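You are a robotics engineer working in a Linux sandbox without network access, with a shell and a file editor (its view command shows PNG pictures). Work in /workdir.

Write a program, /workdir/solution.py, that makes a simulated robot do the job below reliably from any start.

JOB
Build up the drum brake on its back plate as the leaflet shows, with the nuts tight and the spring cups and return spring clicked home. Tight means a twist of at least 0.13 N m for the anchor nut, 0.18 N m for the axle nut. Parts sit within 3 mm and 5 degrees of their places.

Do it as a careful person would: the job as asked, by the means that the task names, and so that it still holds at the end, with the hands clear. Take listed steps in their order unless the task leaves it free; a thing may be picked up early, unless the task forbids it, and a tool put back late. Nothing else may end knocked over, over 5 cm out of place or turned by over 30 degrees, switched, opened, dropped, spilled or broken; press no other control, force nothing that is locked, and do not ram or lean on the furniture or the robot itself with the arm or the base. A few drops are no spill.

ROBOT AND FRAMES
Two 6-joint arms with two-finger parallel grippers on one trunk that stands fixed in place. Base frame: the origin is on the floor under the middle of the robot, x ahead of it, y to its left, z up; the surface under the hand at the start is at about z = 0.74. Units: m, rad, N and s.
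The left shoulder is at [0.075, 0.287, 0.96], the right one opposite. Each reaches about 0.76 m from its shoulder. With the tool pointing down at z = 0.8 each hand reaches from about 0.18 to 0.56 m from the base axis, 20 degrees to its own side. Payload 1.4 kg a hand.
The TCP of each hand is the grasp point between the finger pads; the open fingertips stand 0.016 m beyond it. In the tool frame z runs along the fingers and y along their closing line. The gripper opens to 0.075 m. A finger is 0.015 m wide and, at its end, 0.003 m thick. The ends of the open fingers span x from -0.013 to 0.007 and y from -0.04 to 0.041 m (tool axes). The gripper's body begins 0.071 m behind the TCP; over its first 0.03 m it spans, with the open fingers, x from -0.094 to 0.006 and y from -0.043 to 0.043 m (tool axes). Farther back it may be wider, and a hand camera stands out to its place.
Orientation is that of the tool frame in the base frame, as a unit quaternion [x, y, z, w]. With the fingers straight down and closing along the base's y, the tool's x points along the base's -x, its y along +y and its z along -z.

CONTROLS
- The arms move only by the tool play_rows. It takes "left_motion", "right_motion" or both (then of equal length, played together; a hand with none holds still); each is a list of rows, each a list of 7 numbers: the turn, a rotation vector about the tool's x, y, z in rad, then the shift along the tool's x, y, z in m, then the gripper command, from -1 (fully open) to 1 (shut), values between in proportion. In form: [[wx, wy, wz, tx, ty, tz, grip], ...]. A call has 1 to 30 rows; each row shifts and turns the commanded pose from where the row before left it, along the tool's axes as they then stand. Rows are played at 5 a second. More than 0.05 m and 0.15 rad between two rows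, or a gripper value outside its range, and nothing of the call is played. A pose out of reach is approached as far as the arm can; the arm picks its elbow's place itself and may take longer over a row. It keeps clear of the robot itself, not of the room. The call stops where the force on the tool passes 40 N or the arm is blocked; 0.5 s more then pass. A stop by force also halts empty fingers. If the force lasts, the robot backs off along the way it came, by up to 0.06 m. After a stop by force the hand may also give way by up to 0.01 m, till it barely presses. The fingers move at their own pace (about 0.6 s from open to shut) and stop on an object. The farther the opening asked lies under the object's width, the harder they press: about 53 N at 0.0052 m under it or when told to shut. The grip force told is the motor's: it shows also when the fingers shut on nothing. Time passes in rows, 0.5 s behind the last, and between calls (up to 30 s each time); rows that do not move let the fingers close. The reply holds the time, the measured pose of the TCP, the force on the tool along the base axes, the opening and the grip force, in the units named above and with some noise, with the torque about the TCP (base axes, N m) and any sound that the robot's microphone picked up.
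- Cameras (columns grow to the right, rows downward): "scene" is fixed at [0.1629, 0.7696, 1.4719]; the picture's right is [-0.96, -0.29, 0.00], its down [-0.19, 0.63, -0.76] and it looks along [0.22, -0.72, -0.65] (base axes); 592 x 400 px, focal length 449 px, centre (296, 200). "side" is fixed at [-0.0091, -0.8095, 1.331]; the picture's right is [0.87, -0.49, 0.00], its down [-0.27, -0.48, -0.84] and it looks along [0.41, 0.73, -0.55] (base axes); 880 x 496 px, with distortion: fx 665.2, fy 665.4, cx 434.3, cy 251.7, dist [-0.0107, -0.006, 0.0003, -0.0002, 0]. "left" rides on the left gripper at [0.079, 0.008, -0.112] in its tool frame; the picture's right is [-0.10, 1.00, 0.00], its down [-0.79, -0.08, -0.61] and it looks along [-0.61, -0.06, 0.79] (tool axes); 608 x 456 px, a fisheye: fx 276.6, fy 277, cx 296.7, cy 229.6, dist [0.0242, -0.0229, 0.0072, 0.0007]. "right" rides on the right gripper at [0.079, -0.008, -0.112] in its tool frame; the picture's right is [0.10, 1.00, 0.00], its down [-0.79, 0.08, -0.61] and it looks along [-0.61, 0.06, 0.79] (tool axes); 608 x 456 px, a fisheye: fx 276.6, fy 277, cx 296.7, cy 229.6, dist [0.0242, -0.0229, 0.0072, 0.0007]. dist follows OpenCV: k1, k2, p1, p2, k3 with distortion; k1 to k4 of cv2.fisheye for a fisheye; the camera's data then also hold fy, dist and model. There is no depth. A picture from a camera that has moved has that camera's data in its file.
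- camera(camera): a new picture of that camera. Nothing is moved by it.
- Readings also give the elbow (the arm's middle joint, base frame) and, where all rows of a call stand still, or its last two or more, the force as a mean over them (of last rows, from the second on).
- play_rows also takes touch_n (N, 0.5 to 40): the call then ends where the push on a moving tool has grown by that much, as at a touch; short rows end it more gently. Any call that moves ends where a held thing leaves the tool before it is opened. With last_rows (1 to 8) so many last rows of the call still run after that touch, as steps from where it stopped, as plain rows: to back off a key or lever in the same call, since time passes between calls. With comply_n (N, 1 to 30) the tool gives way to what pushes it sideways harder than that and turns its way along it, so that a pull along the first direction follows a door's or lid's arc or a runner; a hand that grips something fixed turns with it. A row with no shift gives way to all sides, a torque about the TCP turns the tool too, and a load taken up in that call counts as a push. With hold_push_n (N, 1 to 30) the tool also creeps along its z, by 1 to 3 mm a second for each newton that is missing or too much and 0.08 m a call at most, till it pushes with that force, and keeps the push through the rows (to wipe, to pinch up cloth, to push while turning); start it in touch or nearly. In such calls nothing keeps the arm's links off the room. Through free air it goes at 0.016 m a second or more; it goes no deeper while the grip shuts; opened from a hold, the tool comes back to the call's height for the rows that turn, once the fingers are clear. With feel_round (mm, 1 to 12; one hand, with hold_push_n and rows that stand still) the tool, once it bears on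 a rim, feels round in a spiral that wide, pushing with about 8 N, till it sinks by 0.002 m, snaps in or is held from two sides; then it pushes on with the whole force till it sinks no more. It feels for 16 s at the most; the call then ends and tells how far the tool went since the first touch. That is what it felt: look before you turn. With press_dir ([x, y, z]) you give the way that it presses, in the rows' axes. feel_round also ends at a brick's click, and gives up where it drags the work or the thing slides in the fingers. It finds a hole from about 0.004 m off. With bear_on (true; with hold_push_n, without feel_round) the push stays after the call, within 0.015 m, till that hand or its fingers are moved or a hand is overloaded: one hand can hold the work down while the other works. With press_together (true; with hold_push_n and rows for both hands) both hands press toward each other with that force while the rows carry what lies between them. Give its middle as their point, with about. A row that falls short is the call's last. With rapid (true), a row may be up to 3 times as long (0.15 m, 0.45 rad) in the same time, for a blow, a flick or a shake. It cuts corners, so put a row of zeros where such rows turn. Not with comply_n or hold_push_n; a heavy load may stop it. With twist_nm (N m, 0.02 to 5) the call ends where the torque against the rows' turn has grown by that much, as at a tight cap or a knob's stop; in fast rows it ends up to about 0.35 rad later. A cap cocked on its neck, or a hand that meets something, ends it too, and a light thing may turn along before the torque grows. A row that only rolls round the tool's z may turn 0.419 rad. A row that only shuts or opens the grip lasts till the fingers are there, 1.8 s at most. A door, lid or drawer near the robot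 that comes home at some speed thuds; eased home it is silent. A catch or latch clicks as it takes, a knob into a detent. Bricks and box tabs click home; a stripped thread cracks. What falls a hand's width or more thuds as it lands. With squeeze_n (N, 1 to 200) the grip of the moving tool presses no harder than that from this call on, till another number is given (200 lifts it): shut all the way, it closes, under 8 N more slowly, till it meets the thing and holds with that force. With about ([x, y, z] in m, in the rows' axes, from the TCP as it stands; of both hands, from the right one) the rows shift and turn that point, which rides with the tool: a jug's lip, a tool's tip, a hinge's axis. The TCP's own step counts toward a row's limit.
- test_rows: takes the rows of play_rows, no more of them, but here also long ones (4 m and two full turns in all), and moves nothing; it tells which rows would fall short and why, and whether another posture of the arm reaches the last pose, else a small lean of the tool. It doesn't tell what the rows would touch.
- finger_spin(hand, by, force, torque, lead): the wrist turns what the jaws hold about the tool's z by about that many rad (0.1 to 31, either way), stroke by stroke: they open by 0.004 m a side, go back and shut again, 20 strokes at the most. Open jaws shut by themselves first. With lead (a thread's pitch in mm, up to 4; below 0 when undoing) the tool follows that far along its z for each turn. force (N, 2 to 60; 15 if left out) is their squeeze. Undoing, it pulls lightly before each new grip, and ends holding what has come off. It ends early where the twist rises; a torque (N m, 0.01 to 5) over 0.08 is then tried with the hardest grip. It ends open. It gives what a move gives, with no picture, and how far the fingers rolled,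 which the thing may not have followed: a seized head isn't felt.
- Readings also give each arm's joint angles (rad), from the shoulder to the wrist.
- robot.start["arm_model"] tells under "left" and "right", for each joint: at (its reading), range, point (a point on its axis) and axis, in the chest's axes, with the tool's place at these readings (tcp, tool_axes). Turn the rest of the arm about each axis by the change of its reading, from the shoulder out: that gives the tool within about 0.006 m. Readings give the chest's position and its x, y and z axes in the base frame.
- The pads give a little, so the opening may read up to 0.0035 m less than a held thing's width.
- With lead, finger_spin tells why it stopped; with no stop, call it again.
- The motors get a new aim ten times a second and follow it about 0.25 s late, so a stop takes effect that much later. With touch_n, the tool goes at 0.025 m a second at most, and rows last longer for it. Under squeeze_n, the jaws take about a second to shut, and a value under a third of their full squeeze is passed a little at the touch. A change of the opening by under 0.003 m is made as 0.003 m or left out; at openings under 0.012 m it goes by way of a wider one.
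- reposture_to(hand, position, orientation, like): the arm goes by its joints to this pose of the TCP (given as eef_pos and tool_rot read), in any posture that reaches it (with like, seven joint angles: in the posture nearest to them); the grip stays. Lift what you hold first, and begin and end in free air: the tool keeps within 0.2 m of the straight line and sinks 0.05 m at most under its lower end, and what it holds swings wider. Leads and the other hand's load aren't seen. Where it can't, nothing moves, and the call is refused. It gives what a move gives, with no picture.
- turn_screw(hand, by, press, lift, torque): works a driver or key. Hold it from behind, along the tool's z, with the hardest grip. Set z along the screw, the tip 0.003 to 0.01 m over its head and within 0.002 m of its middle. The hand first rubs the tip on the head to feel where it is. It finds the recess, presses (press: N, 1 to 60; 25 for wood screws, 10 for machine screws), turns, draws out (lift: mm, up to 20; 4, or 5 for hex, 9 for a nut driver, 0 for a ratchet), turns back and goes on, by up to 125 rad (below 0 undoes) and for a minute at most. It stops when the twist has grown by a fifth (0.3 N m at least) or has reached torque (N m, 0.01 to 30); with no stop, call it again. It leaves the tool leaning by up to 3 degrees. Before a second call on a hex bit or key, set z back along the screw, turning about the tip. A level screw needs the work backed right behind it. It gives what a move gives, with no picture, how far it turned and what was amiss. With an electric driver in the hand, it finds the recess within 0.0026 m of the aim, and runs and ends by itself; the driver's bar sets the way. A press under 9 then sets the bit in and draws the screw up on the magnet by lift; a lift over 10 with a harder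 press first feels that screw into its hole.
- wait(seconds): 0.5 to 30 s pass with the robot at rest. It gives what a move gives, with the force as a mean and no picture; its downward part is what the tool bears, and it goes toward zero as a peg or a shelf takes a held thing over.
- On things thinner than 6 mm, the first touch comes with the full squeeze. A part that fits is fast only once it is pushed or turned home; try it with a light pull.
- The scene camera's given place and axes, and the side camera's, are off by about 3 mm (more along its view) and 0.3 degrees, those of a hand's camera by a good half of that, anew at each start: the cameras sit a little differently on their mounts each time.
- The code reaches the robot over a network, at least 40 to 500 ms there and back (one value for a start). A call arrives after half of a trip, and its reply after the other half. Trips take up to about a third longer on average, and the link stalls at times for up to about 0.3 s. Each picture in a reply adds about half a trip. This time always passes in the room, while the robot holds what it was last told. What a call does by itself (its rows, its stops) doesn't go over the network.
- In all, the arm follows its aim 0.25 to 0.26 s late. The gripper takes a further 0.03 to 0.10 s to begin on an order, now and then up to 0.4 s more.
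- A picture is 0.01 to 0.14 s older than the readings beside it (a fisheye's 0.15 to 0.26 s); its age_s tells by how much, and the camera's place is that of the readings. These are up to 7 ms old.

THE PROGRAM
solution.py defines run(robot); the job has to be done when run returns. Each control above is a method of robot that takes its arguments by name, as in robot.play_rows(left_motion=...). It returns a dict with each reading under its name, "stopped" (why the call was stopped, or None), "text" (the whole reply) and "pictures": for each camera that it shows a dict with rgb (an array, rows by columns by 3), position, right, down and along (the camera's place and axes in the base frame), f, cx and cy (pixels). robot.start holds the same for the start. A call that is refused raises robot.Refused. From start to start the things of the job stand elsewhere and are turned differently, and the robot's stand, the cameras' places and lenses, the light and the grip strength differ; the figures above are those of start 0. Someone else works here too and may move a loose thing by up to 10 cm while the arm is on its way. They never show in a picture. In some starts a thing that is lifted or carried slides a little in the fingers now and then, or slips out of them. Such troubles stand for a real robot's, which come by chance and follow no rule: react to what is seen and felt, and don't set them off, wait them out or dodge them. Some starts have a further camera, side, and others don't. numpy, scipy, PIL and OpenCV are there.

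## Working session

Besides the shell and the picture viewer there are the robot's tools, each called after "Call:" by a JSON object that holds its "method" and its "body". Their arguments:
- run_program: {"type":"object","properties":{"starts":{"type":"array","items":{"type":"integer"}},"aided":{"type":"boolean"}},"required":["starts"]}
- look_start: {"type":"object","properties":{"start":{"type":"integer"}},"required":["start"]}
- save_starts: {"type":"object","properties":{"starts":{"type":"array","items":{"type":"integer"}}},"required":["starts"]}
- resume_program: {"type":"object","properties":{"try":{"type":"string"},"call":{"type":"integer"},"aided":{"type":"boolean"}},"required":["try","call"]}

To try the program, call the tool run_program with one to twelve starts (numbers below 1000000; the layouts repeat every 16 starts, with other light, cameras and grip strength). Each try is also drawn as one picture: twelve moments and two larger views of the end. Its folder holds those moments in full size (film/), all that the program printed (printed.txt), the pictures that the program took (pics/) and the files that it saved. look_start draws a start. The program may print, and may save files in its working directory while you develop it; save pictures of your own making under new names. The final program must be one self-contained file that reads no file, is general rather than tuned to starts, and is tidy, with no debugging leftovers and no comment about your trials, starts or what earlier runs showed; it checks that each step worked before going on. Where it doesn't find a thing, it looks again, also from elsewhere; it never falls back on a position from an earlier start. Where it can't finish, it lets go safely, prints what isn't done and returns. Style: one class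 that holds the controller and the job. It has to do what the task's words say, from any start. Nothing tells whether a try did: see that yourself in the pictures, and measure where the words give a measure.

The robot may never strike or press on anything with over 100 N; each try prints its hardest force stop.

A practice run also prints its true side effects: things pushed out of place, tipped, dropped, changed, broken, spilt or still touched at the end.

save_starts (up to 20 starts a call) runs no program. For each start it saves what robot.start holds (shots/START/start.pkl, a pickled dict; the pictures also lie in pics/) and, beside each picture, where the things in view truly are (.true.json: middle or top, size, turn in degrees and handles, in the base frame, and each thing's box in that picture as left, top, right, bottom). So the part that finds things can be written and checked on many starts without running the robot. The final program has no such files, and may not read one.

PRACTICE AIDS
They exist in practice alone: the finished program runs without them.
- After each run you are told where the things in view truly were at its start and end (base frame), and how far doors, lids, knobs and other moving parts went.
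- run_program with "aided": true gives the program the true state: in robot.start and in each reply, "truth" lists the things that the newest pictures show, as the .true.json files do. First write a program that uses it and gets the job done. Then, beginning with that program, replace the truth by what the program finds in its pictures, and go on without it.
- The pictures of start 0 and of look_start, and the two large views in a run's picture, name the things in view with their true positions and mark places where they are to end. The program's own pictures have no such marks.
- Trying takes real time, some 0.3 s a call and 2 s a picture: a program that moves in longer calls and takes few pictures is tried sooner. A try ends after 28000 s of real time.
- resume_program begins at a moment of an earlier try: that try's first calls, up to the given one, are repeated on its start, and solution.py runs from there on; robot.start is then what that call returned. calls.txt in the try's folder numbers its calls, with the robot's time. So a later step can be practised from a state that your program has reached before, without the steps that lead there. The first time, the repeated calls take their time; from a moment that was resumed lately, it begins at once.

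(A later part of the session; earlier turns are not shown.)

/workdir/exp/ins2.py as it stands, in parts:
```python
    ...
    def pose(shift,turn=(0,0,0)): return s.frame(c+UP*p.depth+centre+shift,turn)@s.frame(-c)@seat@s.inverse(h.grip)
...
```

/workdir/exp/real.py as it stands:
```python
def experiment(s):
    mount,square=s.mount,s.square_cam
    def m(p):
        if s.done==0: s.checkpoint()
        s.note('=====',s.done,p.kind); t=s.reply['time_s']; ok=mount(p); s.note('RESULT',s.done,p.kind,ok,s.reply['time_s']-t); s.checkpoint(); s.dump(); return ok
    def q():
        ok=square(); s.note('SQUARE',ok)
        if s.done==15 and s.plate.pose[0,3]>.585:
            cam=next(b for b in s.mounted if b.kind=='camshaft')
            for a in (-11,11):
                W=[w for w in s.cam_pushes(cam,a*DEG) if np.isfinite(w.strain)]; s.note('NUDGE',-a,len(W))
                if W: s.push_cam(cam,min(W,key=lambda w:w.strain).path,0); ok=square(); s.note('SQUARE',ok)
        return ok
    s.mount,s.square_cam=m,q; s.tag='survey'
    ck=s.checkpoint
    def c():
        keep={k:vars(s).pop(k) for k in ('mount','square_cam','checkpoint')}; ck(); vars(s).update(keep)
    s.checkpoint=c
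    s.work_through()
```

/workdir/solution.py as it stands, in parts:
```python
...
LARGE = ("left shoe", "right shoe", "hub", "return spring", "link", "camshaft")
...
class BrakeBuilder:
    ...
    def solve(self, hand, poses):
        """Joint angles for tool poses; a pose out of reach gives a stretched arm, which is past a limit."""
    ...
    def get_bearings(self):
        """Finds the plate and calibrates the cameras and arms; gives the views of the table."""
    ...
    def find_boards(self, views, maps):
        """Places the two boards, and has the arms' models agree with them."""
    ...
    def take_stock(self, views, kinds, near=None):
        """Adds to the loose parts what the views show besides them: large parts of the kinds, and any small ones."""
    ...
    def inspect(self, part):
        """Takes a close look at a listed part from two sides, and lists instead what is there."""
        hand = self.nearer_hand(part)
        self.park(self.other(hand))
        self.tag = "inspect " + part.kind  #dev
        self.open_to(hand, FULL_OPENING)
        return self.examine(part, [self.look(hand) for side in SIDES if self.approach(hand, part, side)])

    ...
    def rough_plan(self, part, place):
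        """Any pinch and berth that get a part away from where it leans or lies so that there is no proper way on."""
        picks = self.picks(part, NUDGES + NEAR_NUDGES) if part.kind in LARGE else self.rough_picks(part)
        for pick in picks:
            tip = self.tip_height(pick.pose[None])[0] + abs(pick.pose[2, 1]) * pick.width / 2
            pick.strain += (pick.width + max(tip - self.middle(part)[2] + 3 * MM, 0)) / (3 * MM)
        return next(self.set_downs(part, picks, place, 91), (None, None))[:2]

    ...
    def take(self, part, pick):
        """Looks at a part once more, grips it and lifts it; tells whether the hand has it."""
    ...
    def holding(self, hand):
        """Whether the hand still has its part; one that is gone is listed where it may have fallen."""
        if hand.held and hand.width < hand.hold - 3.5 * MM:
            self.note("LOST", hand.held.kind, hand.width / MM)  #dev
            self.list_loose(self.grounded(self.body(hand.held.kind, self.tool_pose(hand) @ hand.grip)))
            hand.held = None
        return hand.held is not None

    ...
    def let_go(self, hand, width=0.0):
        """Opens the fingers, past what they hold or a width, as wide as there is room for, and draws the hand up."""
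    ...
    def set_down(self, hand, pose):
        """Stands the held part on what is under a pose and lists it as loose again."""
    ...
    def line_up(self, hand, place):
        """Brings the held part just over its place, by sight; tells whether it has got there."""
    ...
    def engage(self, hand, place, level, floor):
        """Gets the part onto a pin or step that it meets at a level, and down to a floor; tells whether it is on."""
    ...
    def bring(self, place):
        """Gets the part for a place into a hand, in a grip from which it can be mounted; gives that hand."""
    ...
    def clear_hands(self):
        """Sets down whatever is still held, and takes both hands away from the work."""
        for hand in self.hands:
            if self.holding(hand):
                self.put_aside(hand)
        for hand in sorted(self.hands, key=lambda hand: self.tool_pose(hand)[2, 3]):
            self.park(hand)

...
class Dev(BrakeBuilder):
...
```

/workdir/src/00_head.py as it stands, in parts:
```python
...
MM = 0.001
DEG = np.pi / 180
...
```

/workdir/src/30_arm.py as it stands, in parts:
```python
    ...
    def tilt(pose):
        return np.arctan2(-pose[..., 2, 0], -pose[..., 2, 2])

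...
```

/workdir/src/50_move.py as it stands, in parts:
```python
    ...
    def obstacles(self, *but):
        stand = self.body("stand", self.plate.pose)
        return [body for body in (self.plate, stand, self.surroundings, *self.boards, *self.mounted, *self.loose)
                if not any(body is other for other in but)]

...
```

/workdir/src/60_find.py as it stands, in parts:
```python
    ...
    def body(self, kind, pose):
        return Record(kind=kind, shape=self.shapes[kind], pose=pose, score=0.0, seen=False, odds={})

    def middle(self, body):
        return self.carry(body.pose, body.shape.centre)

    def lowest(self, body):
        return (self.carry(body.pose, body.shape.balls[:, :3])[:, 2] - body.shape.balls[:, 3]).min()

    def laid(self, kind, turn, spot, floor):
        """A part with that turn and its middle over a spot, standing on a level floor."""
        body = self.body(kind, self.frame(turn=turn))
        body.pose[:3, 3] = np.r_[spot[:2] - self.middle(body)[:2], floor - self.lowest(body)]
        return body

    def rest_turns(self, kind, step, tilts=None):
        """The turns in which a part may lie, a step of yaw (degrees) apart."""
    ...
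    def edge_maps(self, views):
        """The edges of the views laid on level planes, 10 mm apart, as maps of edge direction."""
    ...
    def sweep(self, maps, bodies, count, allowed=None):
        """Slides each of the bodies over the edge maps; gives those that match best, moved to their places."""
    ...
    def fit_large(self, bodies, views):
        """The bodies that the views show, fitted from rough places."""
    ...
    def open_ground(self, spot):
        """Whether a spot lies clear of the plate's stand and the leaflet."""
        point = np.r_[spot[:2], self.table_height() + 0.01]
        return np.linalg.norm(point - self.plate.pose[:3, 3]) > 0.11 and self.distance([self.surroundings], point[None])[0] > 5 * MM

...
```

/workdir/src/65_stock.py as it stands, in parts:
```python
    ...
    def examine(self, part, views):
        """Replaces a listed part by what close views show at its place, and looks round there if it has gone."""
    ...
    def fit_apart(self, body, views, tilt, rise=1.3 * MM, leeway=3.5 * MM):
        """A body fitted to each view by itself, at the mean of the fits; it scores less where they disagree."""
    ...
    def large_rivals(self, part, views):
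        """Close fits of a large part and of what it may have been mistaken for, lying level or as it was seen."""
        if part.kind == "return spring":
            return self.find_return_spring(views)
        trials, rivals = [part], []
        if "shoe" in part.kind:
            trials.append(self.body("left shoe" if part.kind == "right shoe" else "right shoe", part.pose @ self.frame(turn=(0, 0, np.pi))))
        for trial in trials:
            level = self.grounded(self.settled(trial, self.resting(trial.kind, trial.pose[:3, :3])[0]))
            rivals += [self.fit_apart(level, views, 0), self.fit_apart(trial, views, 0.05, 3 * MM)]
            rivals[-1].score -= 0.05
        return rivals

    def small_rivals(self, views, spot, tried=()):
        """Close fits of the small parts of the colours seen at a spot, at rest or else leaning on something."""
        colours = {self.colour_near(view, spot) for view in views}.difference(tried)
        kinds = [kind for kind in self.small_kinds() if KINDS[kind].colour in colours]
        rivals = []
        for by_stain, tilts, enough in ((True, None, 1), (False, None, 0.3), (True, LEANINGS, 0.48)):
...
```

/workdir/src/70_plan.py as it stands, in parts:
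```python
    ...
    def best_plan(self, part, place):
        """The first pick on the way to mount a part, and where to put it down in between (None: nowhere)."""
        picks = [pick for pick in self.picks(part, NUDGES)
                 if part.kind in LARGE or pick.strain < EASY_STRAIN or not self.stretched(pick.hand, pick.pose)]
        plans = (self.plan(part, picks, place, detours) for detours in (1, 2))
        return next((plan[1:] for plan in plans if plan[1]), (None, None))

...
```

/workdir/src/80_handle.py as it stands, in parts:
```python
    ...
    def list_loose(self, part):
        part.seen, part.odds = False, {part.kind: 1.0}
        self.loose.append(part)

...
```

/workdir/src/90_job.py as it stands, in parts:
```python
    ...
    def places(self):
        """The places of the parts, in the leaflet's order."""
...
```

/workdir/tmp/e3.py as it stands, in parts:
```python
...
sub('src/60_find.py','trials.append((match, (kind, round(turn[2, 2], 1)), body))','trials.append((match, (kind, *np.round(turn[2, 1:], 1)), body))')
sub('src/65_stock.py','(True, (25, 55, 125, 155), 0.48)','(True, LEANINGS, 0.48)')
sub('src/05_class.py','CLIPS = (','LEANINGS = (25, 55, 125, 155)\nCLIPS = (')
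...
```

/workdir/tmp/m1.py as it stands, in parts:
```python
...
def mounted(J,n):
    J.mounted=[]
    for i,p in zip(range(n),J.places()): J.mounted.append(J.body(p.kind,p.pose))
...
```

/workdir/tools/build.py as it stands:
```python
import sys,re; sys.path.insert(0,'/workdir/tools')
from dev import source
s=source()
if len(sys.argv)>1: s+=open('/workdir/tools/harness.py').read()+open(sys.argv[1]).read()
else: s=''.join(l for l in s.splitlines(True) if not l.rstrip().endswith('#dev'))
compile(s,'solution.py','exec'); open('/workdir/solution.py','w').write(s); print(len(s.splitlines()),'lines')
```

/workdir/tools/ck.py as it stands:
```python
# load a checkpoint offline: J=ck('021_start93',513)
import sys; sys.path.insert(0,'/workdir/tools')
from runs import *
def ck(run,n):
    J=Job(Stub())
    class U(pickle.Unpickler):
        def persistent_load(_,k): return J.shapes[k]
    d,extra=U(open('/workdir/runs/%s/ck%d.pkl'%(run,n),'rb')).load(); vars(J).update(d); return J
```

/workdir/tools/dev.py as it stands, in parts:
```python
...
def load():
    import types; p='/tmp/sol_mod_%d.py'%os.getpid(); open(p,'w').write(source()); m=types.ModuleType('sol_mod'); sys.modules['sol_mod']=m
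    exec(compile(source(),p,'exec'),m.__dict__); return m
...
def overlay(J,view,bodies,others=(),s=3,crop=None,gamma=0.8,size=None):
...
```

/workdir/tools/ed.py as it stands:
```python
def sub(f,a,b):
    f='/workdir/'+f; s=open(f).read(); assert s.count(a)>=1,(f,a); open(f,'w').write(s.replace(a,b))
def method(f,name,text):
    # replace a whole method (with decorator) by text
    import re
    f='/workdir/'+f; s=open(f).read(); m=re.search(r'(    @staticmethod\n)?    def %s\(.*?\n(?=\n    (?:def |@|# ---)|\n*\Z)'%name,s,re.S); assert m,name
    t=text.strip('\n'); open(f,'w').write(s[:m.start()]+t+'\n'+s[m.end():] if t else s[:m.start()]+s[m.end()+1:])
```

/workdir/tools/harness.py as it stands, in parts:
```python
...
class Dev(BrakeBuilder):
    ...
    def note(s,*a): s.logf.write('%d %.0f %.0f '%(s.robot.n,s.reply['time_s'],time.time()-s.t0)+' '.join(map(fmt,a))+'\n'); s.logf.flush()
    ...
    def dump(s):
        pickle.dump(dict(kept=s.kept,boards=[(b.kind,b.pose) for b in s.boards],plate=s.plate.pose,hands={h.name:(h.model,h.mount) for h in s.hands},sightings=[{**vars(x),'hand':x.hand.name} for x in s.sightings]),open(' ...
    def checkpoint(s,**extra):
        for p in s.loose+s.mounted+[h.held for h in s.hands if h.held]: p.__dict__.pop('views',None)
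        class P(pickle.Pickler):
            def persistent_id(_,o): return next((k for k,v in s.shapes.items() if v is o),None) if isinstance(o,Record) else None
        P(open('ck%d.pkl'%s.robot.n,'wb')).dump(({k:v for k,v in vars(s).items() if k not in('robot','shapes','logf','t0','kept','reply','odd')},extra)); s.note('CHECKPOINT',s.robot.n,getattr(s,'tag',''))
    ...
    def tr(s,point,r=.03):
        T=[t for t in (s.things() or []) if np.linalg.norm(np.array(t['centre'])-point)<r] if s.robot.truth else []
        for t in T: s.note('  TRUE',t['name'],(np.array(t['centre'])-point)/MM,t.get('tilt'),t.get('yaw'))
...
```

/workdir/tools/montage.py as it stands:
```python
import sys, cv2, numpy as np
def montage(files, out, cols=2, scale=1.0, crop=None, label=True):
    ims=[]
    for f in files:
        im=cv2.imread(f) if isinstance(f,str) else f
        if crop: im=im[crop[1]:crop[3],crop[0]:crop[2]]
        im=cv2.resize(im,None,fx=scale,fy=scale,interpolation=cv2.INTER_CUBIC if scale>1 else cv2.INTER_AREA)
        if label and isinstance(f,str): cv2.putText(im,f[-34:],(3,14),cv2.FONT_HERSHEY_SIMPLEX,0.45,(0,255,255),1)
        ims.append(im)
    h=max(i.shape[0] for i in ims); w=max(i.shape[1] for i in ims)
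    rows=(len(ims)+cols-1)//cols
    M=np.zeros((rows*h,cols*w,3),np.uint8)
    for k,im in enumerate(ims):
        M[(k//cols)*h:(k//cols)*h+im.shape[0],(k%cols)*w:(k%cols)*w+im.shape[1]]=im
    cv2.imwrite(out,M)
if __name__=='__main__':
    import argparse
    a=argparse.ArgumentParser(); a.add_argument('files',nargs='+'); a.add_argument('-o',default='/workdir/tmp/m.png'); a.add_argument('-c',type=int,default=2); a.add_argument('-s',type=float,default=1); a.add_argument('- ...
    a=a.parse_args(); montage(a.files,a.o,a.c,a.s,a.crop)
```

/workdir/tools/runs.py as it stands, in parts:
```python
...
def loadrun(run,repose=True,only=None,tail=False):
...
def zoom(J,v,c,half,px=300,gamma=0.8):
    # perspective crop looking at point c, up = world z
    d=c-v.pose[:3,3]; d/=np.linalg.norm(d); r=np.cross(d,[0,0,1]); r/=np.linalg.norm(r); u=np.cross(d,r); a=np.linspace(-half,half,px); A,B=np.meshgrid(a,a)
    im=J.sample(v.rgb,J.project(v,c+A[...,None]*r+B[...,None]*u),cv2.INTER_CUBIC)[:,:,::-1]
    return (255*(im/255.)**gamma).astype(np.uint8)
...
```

```bash
cd /workdir; sed -n 29,47p src/60_find.py; sed -n 48,100p src/60_find.py; sed -n 136,167p src/60_find.py; ls runs/028_start130/pics | grep png | wc -l; python - <<'E'
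import pickle
st=pickle.load(open('/workdir/runs/028_start130/state.pkl','rb')) if 0 else None
E
ls runs/028_start130/pics | grep png | sed 's/.png//' | awk -F_ '$1>380' | tr '\n' ' '
```

```text
    def clearest(self, views, body, count):
        """The views that show most of a body, and largest."""
        points, others = self.carry(body.pose, body.shape.balls[::len(body.shape.balls) // 16, :3]), self.obstacles(body)
        ranked = []
        for view in views:
            sight = view.pose[:3, 3] - self.middle(body)
            if np.linalg.norm(sight) < 0.55:
                seen = self.sample(view.free, self.project(view, points), cv2.INTER_NEAREST) > 0
                seen[seen] = ~self.hidden(others, points[seen] + UP * 2 * MM, view.pose[:3, 3]) if seen.any() else []
                if seen.mean() > 0.4:
                    ranked.append((seen.mean() ** 2 * sight[2] / np.linalg.norm(sight) ** 3, view))
        return [view for _, view in sorted(ranked, key=lambda entry: -entry[0])[:count]]

    def refine(self, body, views, shift, rise, tilt, yaw, reaches, others=()):
        """Fits a body's pose to views, within the given spreads."""
        found = self.fit([body], views, self.frame(self.middle(body)), np.array([shift, shift, rise, tilt, tilt, yaw]), reaches, others)
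        body.pose, body.score, body.amount = found.move @ body.pose, found.score, found.amount
        return body

    def edge_maps(self, views):
        """The edges of the views laid on level planes, 10 mm apart, as maps of edge direction."""
        x0, x1, y0, y1 = WORK_AREA
        size = round((x1 - x0) / MAP_CELL), round((y1 - y0) / MAP_CELL)
        maps, cover = np.zeros((7, *size, 2), np.float32), np.full(size, 0.2, np.float32)
        coarse = np.stack(np.meshgrid(np.linspace(x0, x1, 70), np.linspace(y0, y1, 130), [self.table_height()], indexing="ij"), -1)[:, :, 0]
        for view in views:
            eye, field = view.pose[:3, 3], self.edge_fields(view).direction
            view.fields = None
            rows, columns = np.nonzero(np.hypot(field[..., 0], field[..., 1]) > 0.3)
            strength = field[rows, columns, 0] + 1j * field[rows, columns, 1]
            pixels, normal = np.c_[columns, rows].astype(float), np.angle(strength) / 2
            rays, next_rays = (self.sight_lines(view, at) for at in (pixels, pixels + np.c_[np.sin(normal), -np.cos(normal)]))
            steep = rays[:, 2] < -0.5
            slopes, next_slopes = (ray[steep, :2] / -ray[steep, 2:] for ray in (rays, next_rays))
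            step = (next_slopes - slopes) @ [1, 1j]
            votes = np.abs(strength[steep]) * step ** 2 / np.abs(step) * rays[steep, 2] ** 4
            for level, layer in enumerate(maps):
                drop = eye[2] - self.table_height() - level * 10 * MM
                cells = np.round((eye[:2] + slopes * drop - [x0, y0]) / MAP_CELL).astype(int)
                inside = np.all((cells >= 0) & (cells < size), axis=1)
                np.add.at(layer, tuple(cells[inside].T), np.c_[votes.real, votes.imag][inside] * drop / MAP_CELL)
            cosine = (eye - coarse)[..., 2] / np.linalg.norm(eye - coarse, axis=-1)
            seen = self.sample(view.free, self.project(view, coarse), cv2.INTER_NEAREST) * (cosine > 0.5) * cosine ** 4
            cover += cv2.resize(seen, size[::-1])
        return [np.clip(cv2.GaussianBlur(layer, (0, 0), 1.3) / cover[..., None], -0.5, 0.5) for layer in maps]

    def sweep(self, maps, bodies, count, allowed=None):
        """Slides each of the bodies over the edge maps; gives those that match best, moved to their places."""
        x0, _, y0, _ = WORK_AREA
        best, which = np.full(maps[0].shape[:2], -1.0, np.float32), np.zeros(maps[0].shape[:2], int)
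        for number, body in enumerate(bodies):
            middle = self.middle(body)
            points, directions, _ = self.contour(body, middle + UP * 50)
            shown = ~self.hidden([body], points, middle + UP * 50) & (np.abs(directions[:, 2]) < 0.5)
            votes = (directions[:, :2] @ [1, 1j]) ** 2 / shown.sum()
            cells = np.round((points - middle)[:, :2] / MAP_CELL).astype(int)
            levels = np.clip(np.round((points[:, 2] - self.table_height()) / (10 * MM)), 0, 6).astype(int)
            half, total = np.abs(cells).max(0), 0
            for level in np.flatnonzero(np.bincount(levels[shown]) > 0.15 * shown.sum()):
                kernel, chosen = np.zeros((*(2 * half + 1), 2), np.float32), shown & (levels == level)
                np.add.at(kernel, tuple((cells[chosen] + half).T), np.c_[votes.real, votes.imag][chosen])
                total = total + cv2.matchTemplate(np.pad(maps[level], [half[[0, 0]], half[[1, 1]], (0, 0)]), kernel, cv2.TM_CCORR)
            which[total > best] = number
            best = np.maximum(best, total)
        peaks = np.argwhere(best >= cv2.dilate(best, np.ones((9, 9))))
        peaks = [peak for peak in peaks[np.argsort(-best[tuple(peaks.T)])] if allowed is None or allowed(peak * MAP_CELL + [x0, y0])]
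        found = []
        for peak in peaks[:count]:
            body = bodies[which[tuple(peak)]]
            found.append(self.body(body.kind, self.frame((*(peak * MAP_CELL + [x0, y0] - self.middle(body)[:2]), 0)) @ body.pose))
        return found

    def fit_large(self, bodies, views):
        """The bodies that the views show, fitted from rough places."""
        fits = []
        for body in bodies:
            chosen = self.clearest(views, body, 4)
            if chosen:
                for reaches in ((7, 5, 3), (3, 2, 1.2, 0.8)):
                    self.refine(body, chosen, 8 * MM, 10 * MM, 0.08, 0.08, reaches, self.obstacles())
                body.score += np.mean([self.stain_score(self.close_up_of(view, body, 0, self.obstacles()), body) for view in chosen[:2]])
                fits.append(body)
                self.note("large", body.kind, self.middle(body), body.score)  #dev
            self.forget_fields([view for view in views if not any(view is other for other in chosen)])
        return fits

    def find_large(self, kind, views, maps):
        """Fits of a large part at the likeliest places for it."""
        fits = []
        for floor in {"link": (1.2,), "camshaft": (0, 1)}.get(kind, (0.7,)):
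            trials = [self.laid(kind, turn, np.zeros(2), self.table_height() + floor * BOARD_HEIGHT) for turn in self.rest_turns(kind, 5)]
            fits += self.fit_large(self.sweep(maps, trials, 5, self.open_ground), views)
        return fits

    def find_standing(self, kind, views, spots):
        """Fits of a part that stands on its end at one of the spots."""
        return self.fit_large([self.laid(kind, turn, spot, spot[2] - 7 * MM) for _, spot in spots if self.open_ground(spot)
                               for turn in self.rest_turns(kind, 45, (0,))], views)

    def open_ground(self, spot):
        """Whether a spot lies clear of the plate's stand and the leaflet."""
        point = np.r_[spot[:2], self.table_height() + 0.01]
        return np.linalg.norm(point - self.plate.pose[:3, 3]) > 0.11 and self.distance([self.surroundings], point[None])[0] > 5 * MM

160
394_left 397_right 399_right 401_right 403_right 408_right 413_right 416_right 418_right 432_right 434_right 436_right 439_left 441_left 443_left 448_left 451_left 454_left 461_left 472_left 489_left 491_left 493_left 496_right 499_right 502_left 504_left 506_left 508_left 510_left 512_left 514_left 516_left 518_left 520_left 522_left 525_right 527_right 529_right 531_right 533_right 536_right 538_right 540_right 542_right 544_right 546_right 549_left 551_left 553_left 555_left 557_left 559_left 561_left 564_left 566_left 568_left 570_left 573_right 575_right 577_right 579_right 581_right 583_right 585_right 587_right 589_right 591_right 593_right 595_right 598_right 600_right 
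```

```bash
cd /workdir; export OMP_NUM_THREADS=1 OPENBLAS_NUM_THREADS=1; cat > tmp/e42.py <<'E'
import sys; sys.path.insert(0,'/workdir/tools')
from ed import *
sub('src/65_stock.py','''            rivals[-1].score -= 0.05
        return rivals
''','''            rivals[-1].score -= 0.05
        point = self.middle(part)
        if max(rival.score for rival in rivals) < 0.25 and not self.open_ground(point):
            trials = [self.laid(part.kind, turn, np.zeros(2), self.lowest(part)) for turn in self.rest_turns(part.kind, 5)]
            strays = self.sweep(self.edge_maps(views), trials, 5, lambda spot: np.linalg.norm(spot - point[:2]) < 0.05)
            rivals += [self.fit_apart(stray, views, 0.05, 3 * MM) for stray in self.fit_large(strays, views) if stray.score > 0.1]
        return rivals
''')
sub('src/65_stock.py','''lying level or as it was seen."""''','''level or as it was seen; on the plate, also round about."""''')
E
python tmp/e42.py && python tools/build.py exp/real.py >/dev/null; cat > tmp/q38.py <<'E'
import sys; sys.path.insert(0,'/workdir/tools')
from ck import *
import time
J0,V,_=loadrun('/workdir/runs/028_start130',repose=False,only=lambda k:k['tag']=='inspect link')
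print([v.f[-14:] for v in V])
J=ck('028_start130',382); J.verbose=True; views=V[-2:]
place=[p for p,_ in zip(J.places(),range(9))][-1]; J.site=place; J.spent=[]
J.loose=[p for p in J.loose if p.kind!='link']; part=J.body('link',place.pose); J.list_loose(part); print(J.middle(part)); t=time.time()
found=J.examine(part,views); print(time.time()-t); ims=[]
for f in found:
    print(f.pose.round(3))
    ims+=[cv2.resize(overlay(J,v,[f],J.obstacles(f),s=3,size=200),(500,500)) for v in views]
    pick,stage=J.best_plan(f,place); print(pick and (pick.hand.name,pick.width,pick.strain,J.tilt(pick.pose)/DEG),stage)
if not ims: ims=[zoom(J,v,J.middle(part),0.07,500) for v in views]
cv2.imwrite('/workdir/tmp/m.png',np.hstack(ims))
E
timeout 250 python tmp/q38.py
```

```text
['s/439_left.png', 's/441_left.png', '/496_right.png', '/499_right.png']
[ 0.376 -0.025  0.813]
large link [ 0.359 -0.012  0.813] 0.556
large link [ 0.37  -0.015  0.811] 0.236
large link [ 0.386 -0.048  0.814] 0.034
large link [ 0.361 -0.037  0.811] 0.065
large link [ 0.403 -0.052  0.811] 0.033
inspected link [ 0.359 -0.012  0.814] 4.41 0.549 link/4:0.24 link/0:0.01 link/0:-0.05
1.8922901153564453
[[-0.997 -0.    -0.076  0.359]
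 [-0.    -1.     0.008 -0.012]
 [-0.076  0.008  0.997  0.811]
 [ 0.     0.     0.     1.   ]]
('left', 0.024, np.float64(0.9316628159952097), np.float64(-0.0)) None
```

View /workdir/tmp/m.png

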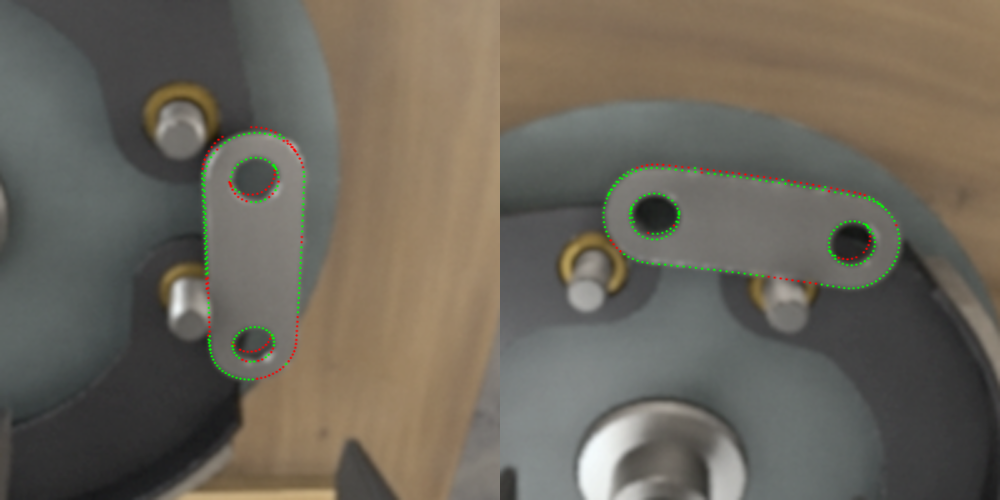

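```bash
cd /workdir; export OMP_NUM_THREADS=1 OPENBLAS_NUM_THREADS=1; cat > exp/far.py <<'E'
def experiment(s):
    s.tag='survey'; V=s.get_bearings(); s.find_boards(V,s.edge_maps(V)); s.take_stock(V,LARGE); V=None; s.checkpoint()
    P=list(s.places()); far=max(s.loose,key=lambda p:s.middle(p)[0]*(p.score>.2)*(p.kind not in LARGE)); s.note('FAR',far.kind,s.middle(far))
    shoe=next(p for p in P if p.kind=='left shoe'); s.site=shoe; s.spent=[]
    h=s.bring(shoe)
    if h and s.line_up(h,shoe) or h and s.holding(h):
        s.engage(h,shoe,shoe.levels[0],0.0); s.let_go(h); s.mounted.append(s.body('left shoe',shoe.pose))
    s.checkpoint(); s.spent=[]; far.seen=False; taken=0
    for n in range(3):
        if s.reply['time_s']>700: break
        s.note('=====',n); found=s.inspect(far)
        if not found: break
        far=found[0]; place=next(p for p in P if p.kind==far.kind); s.site=place
        if s.middle(far)[0]<.69: s.note('NEAR NOW'); break
        pick,stage=s.best_plan(far,place)
        if pick is None: pick,stage=s.rough_plan(far,place); s.note('rough')
        if pick is None: s.note('NO PLAN'); break
        s.note('pick',pick.strain,s.tilt(pick.pose)/DEG,pick.pose[2,1],s.solve(pick.hand,pick.pose),pick.opening)
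        home=far.pose; ok=s.take(far,pick); s.note('TAKEN',ok); s.tr(s.middle(far))
        if ok:
            s.set_down(pick.hand,home if stage is None else stage); far=s.loose[-1]
    s.checkpoint(); s.dump(); s.clear_hands()
E
python tools/build.py exp/far.py; python -c "import ast;ast.parse(open('solution.py').read())"; grep -n "def tr\|def checkpoint\|def dump\|def note" -A8 tools/dev.py tools/harness.py 2>/dev/null | head -70; tail -45 solution.py | head -24
```

```text
2921 lines
tools/harness.py:22:    def note(s,*a): s.logf.write('%d %.0f %.0f '%(s.robot.n,s.reply['time_s'],time.time()-s.t0)+' '.join(map(fmt,a))+'\n'); s.logf.flush()
tools/harness.py-23-    def keep(s,v):
tools/harness.py-24-        v.n=s.robot.n; h=v.hand
tools/harness.py-25-        s.kept.append(dict(n=v.n,hand=h.name,joints=v.joints,lag=v.lag,width=v.width,pose=v.pose.copy(),tag=getattr(s,'tag',None),held=h.held and h.held.kind,grip=h.grip,grasp=h.grasp,local=h.local,truth=s.robot.truth,mounted=[(b.kind,b.pose.copy()) for b in s.mounted],loose=[(b.kind,b.pose.copy(),b.seen) for b in s.loose]))
tools/harness.py:26:    def dump(s):
tools/harness.py-27-        pickle.dump(dict(kept=s.kept,boards=[(b.kind,b.pose) for b in s.boards],plate=s.plate.pose,hands={h.name:(h.model,h.mount) for h in s.hands},sightings=[{**vars(x),'hand':x.hand.name} for x in s.sightings]),open('state.pkl','wb'))
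tools/harness.py:28:    def checkpoint(s,**extra):
tools/harness.py-29-        for p in s.loose+s.mounted+[h.held for h in s.hands if h.held]: p.__dict__.pop('views',None)
tools/harness.py-30-        class P(pickle.Pickler):
tools/harness.py-31-            def persistent_id(_,o): return next((k for k,v in s.shapes.items() if v is o),None) if isinstance(o,Record) else None
tools/harness.py-32-        P(open('ck%d.pkl'%s.robot.n,'wb')).dump(({k:v for k,v in vars(s).items() if k not in('robot','shapes','logf','t0','kept','reply','odd')},extra)); s.note('CHECKPOINT',s.robot.n,getattr(s,'tag',''))
tools/harness.py-33-    def restore(s,run,n):
tools/harness.py-34-        class U(pickle.Unpickler):
tools/harness.py-35-            def persistent_load(_,k): return s.shapes[k]
tools/harness.py-36-        d,extra=U(open('/workdir/runs/%s/ck%d.pkl'%(run,n),'rb')).load(); vars(s).update(d); s.robot.n=n; s.take_reply(s.robot.start); return extra
tools/harness.py:37:    def tr(s,point,r=.03):
tools/harness.py-38-        T=[t for t in (s.things() or []) if np.linalg.norm(np.array(t['centre'])-point)<r] if s.robot.truth else []
tools/harness.py-39-        for t in T: s.note('  TRUE',t['name'],(np.array(t['centre'])-point)/MM,t.get('tilt'),t.get('yaw'))
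tools/harness.py-40-    def things(s):
tools/harness.py-41-        t=s.robot.truth; return t['things'] if isinstance(t,dict) else t
tools/harness.py-42-def run(robot):
tools/harness.py-43-    job=Dev(robot)
tools/harness.py-44-    try: experiment(job)
tools/harness.py-45-    except Exception: job.note(traceback.format_exc()); print(traceback.format_exc()[-150:])
        class P(pickle.Pickler):
            def persistent_id(_,o): return next((k for k,v in s.shapes.items() if v is o),None) if isinstance(o,Record) else None
        P(open('ck%d.pkl'%s.robot.n,'wb')).dump(({k:v for k,v in vars(s).items() if k not in('robot','shapes','logf','t0','kept','reply','odd')},extra)); s.note('CHECKPOINT',s.robot.n,getattr(s,'tag',''))
    def restore(s,run,n):
        class U(pickle.Unpickler):
            def persistent_load(_,k): return s.shapes[k]
        d,extra=U(open('/workdir/runs/%s/ck%d.pkl'%(run,n),'rb')).load(); vars(s).update(d); s.robot.n=n; s.take_reply(s.robot.start); return extra
    def tr(s,point,r=.03):
        T=[t for t in (s.things() or []) if np.linalg.norm(np.array(t['centre'])-point)<r] if s.robot.truth else []
        for t in T: s.note('  TRUE',t['name'],(np.array(t['centre'])-point)/MM,t.get('tilt'),t.get('yaw'))
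    def things(s):
        t=s.robot.truth; return t['things'] if isinstance(t,dict) else t
def run(robot):
    job=Dev(robot)
    try: experiment(job)
    except Exception: job.note(traceback.format_exc()); print(traceback.format_exc()[-150:])
    job.note('end',job.reply['time_s'],time.process_time()); job.dump()
def LAYOUT(s):
    import re
    m=re.search(r'start(\d+)',os.getcwd())
    if m: return int(m.group(1))%16
    d=[np.linalg.norm([np.subtract(pickle.load(open('/workdir/shots/%d/start.pkl'%i,'rb'))[k],s.robot.start[k]) for k in('left_eef_pos','right_eef_pos')]) for i in range(16)]
    return int(np.argmin(d))
def experiment(s):
```

```bash
cd /workdir; cat >> exp/far.py <<'E'
_note=Dev.note
def note(s,*a):
    _note(s,*a)
    if time.time()-s.t0>1080 and not getattr(Dev,'cut',0): Dev.cut=1; raise RuntimeError('time is up')
Dev.note=note
E
python tools/build.py exp/far.py; python -c "import ast;ast.parse(open('solution.py').read())"
```

```text
2926 lines
```

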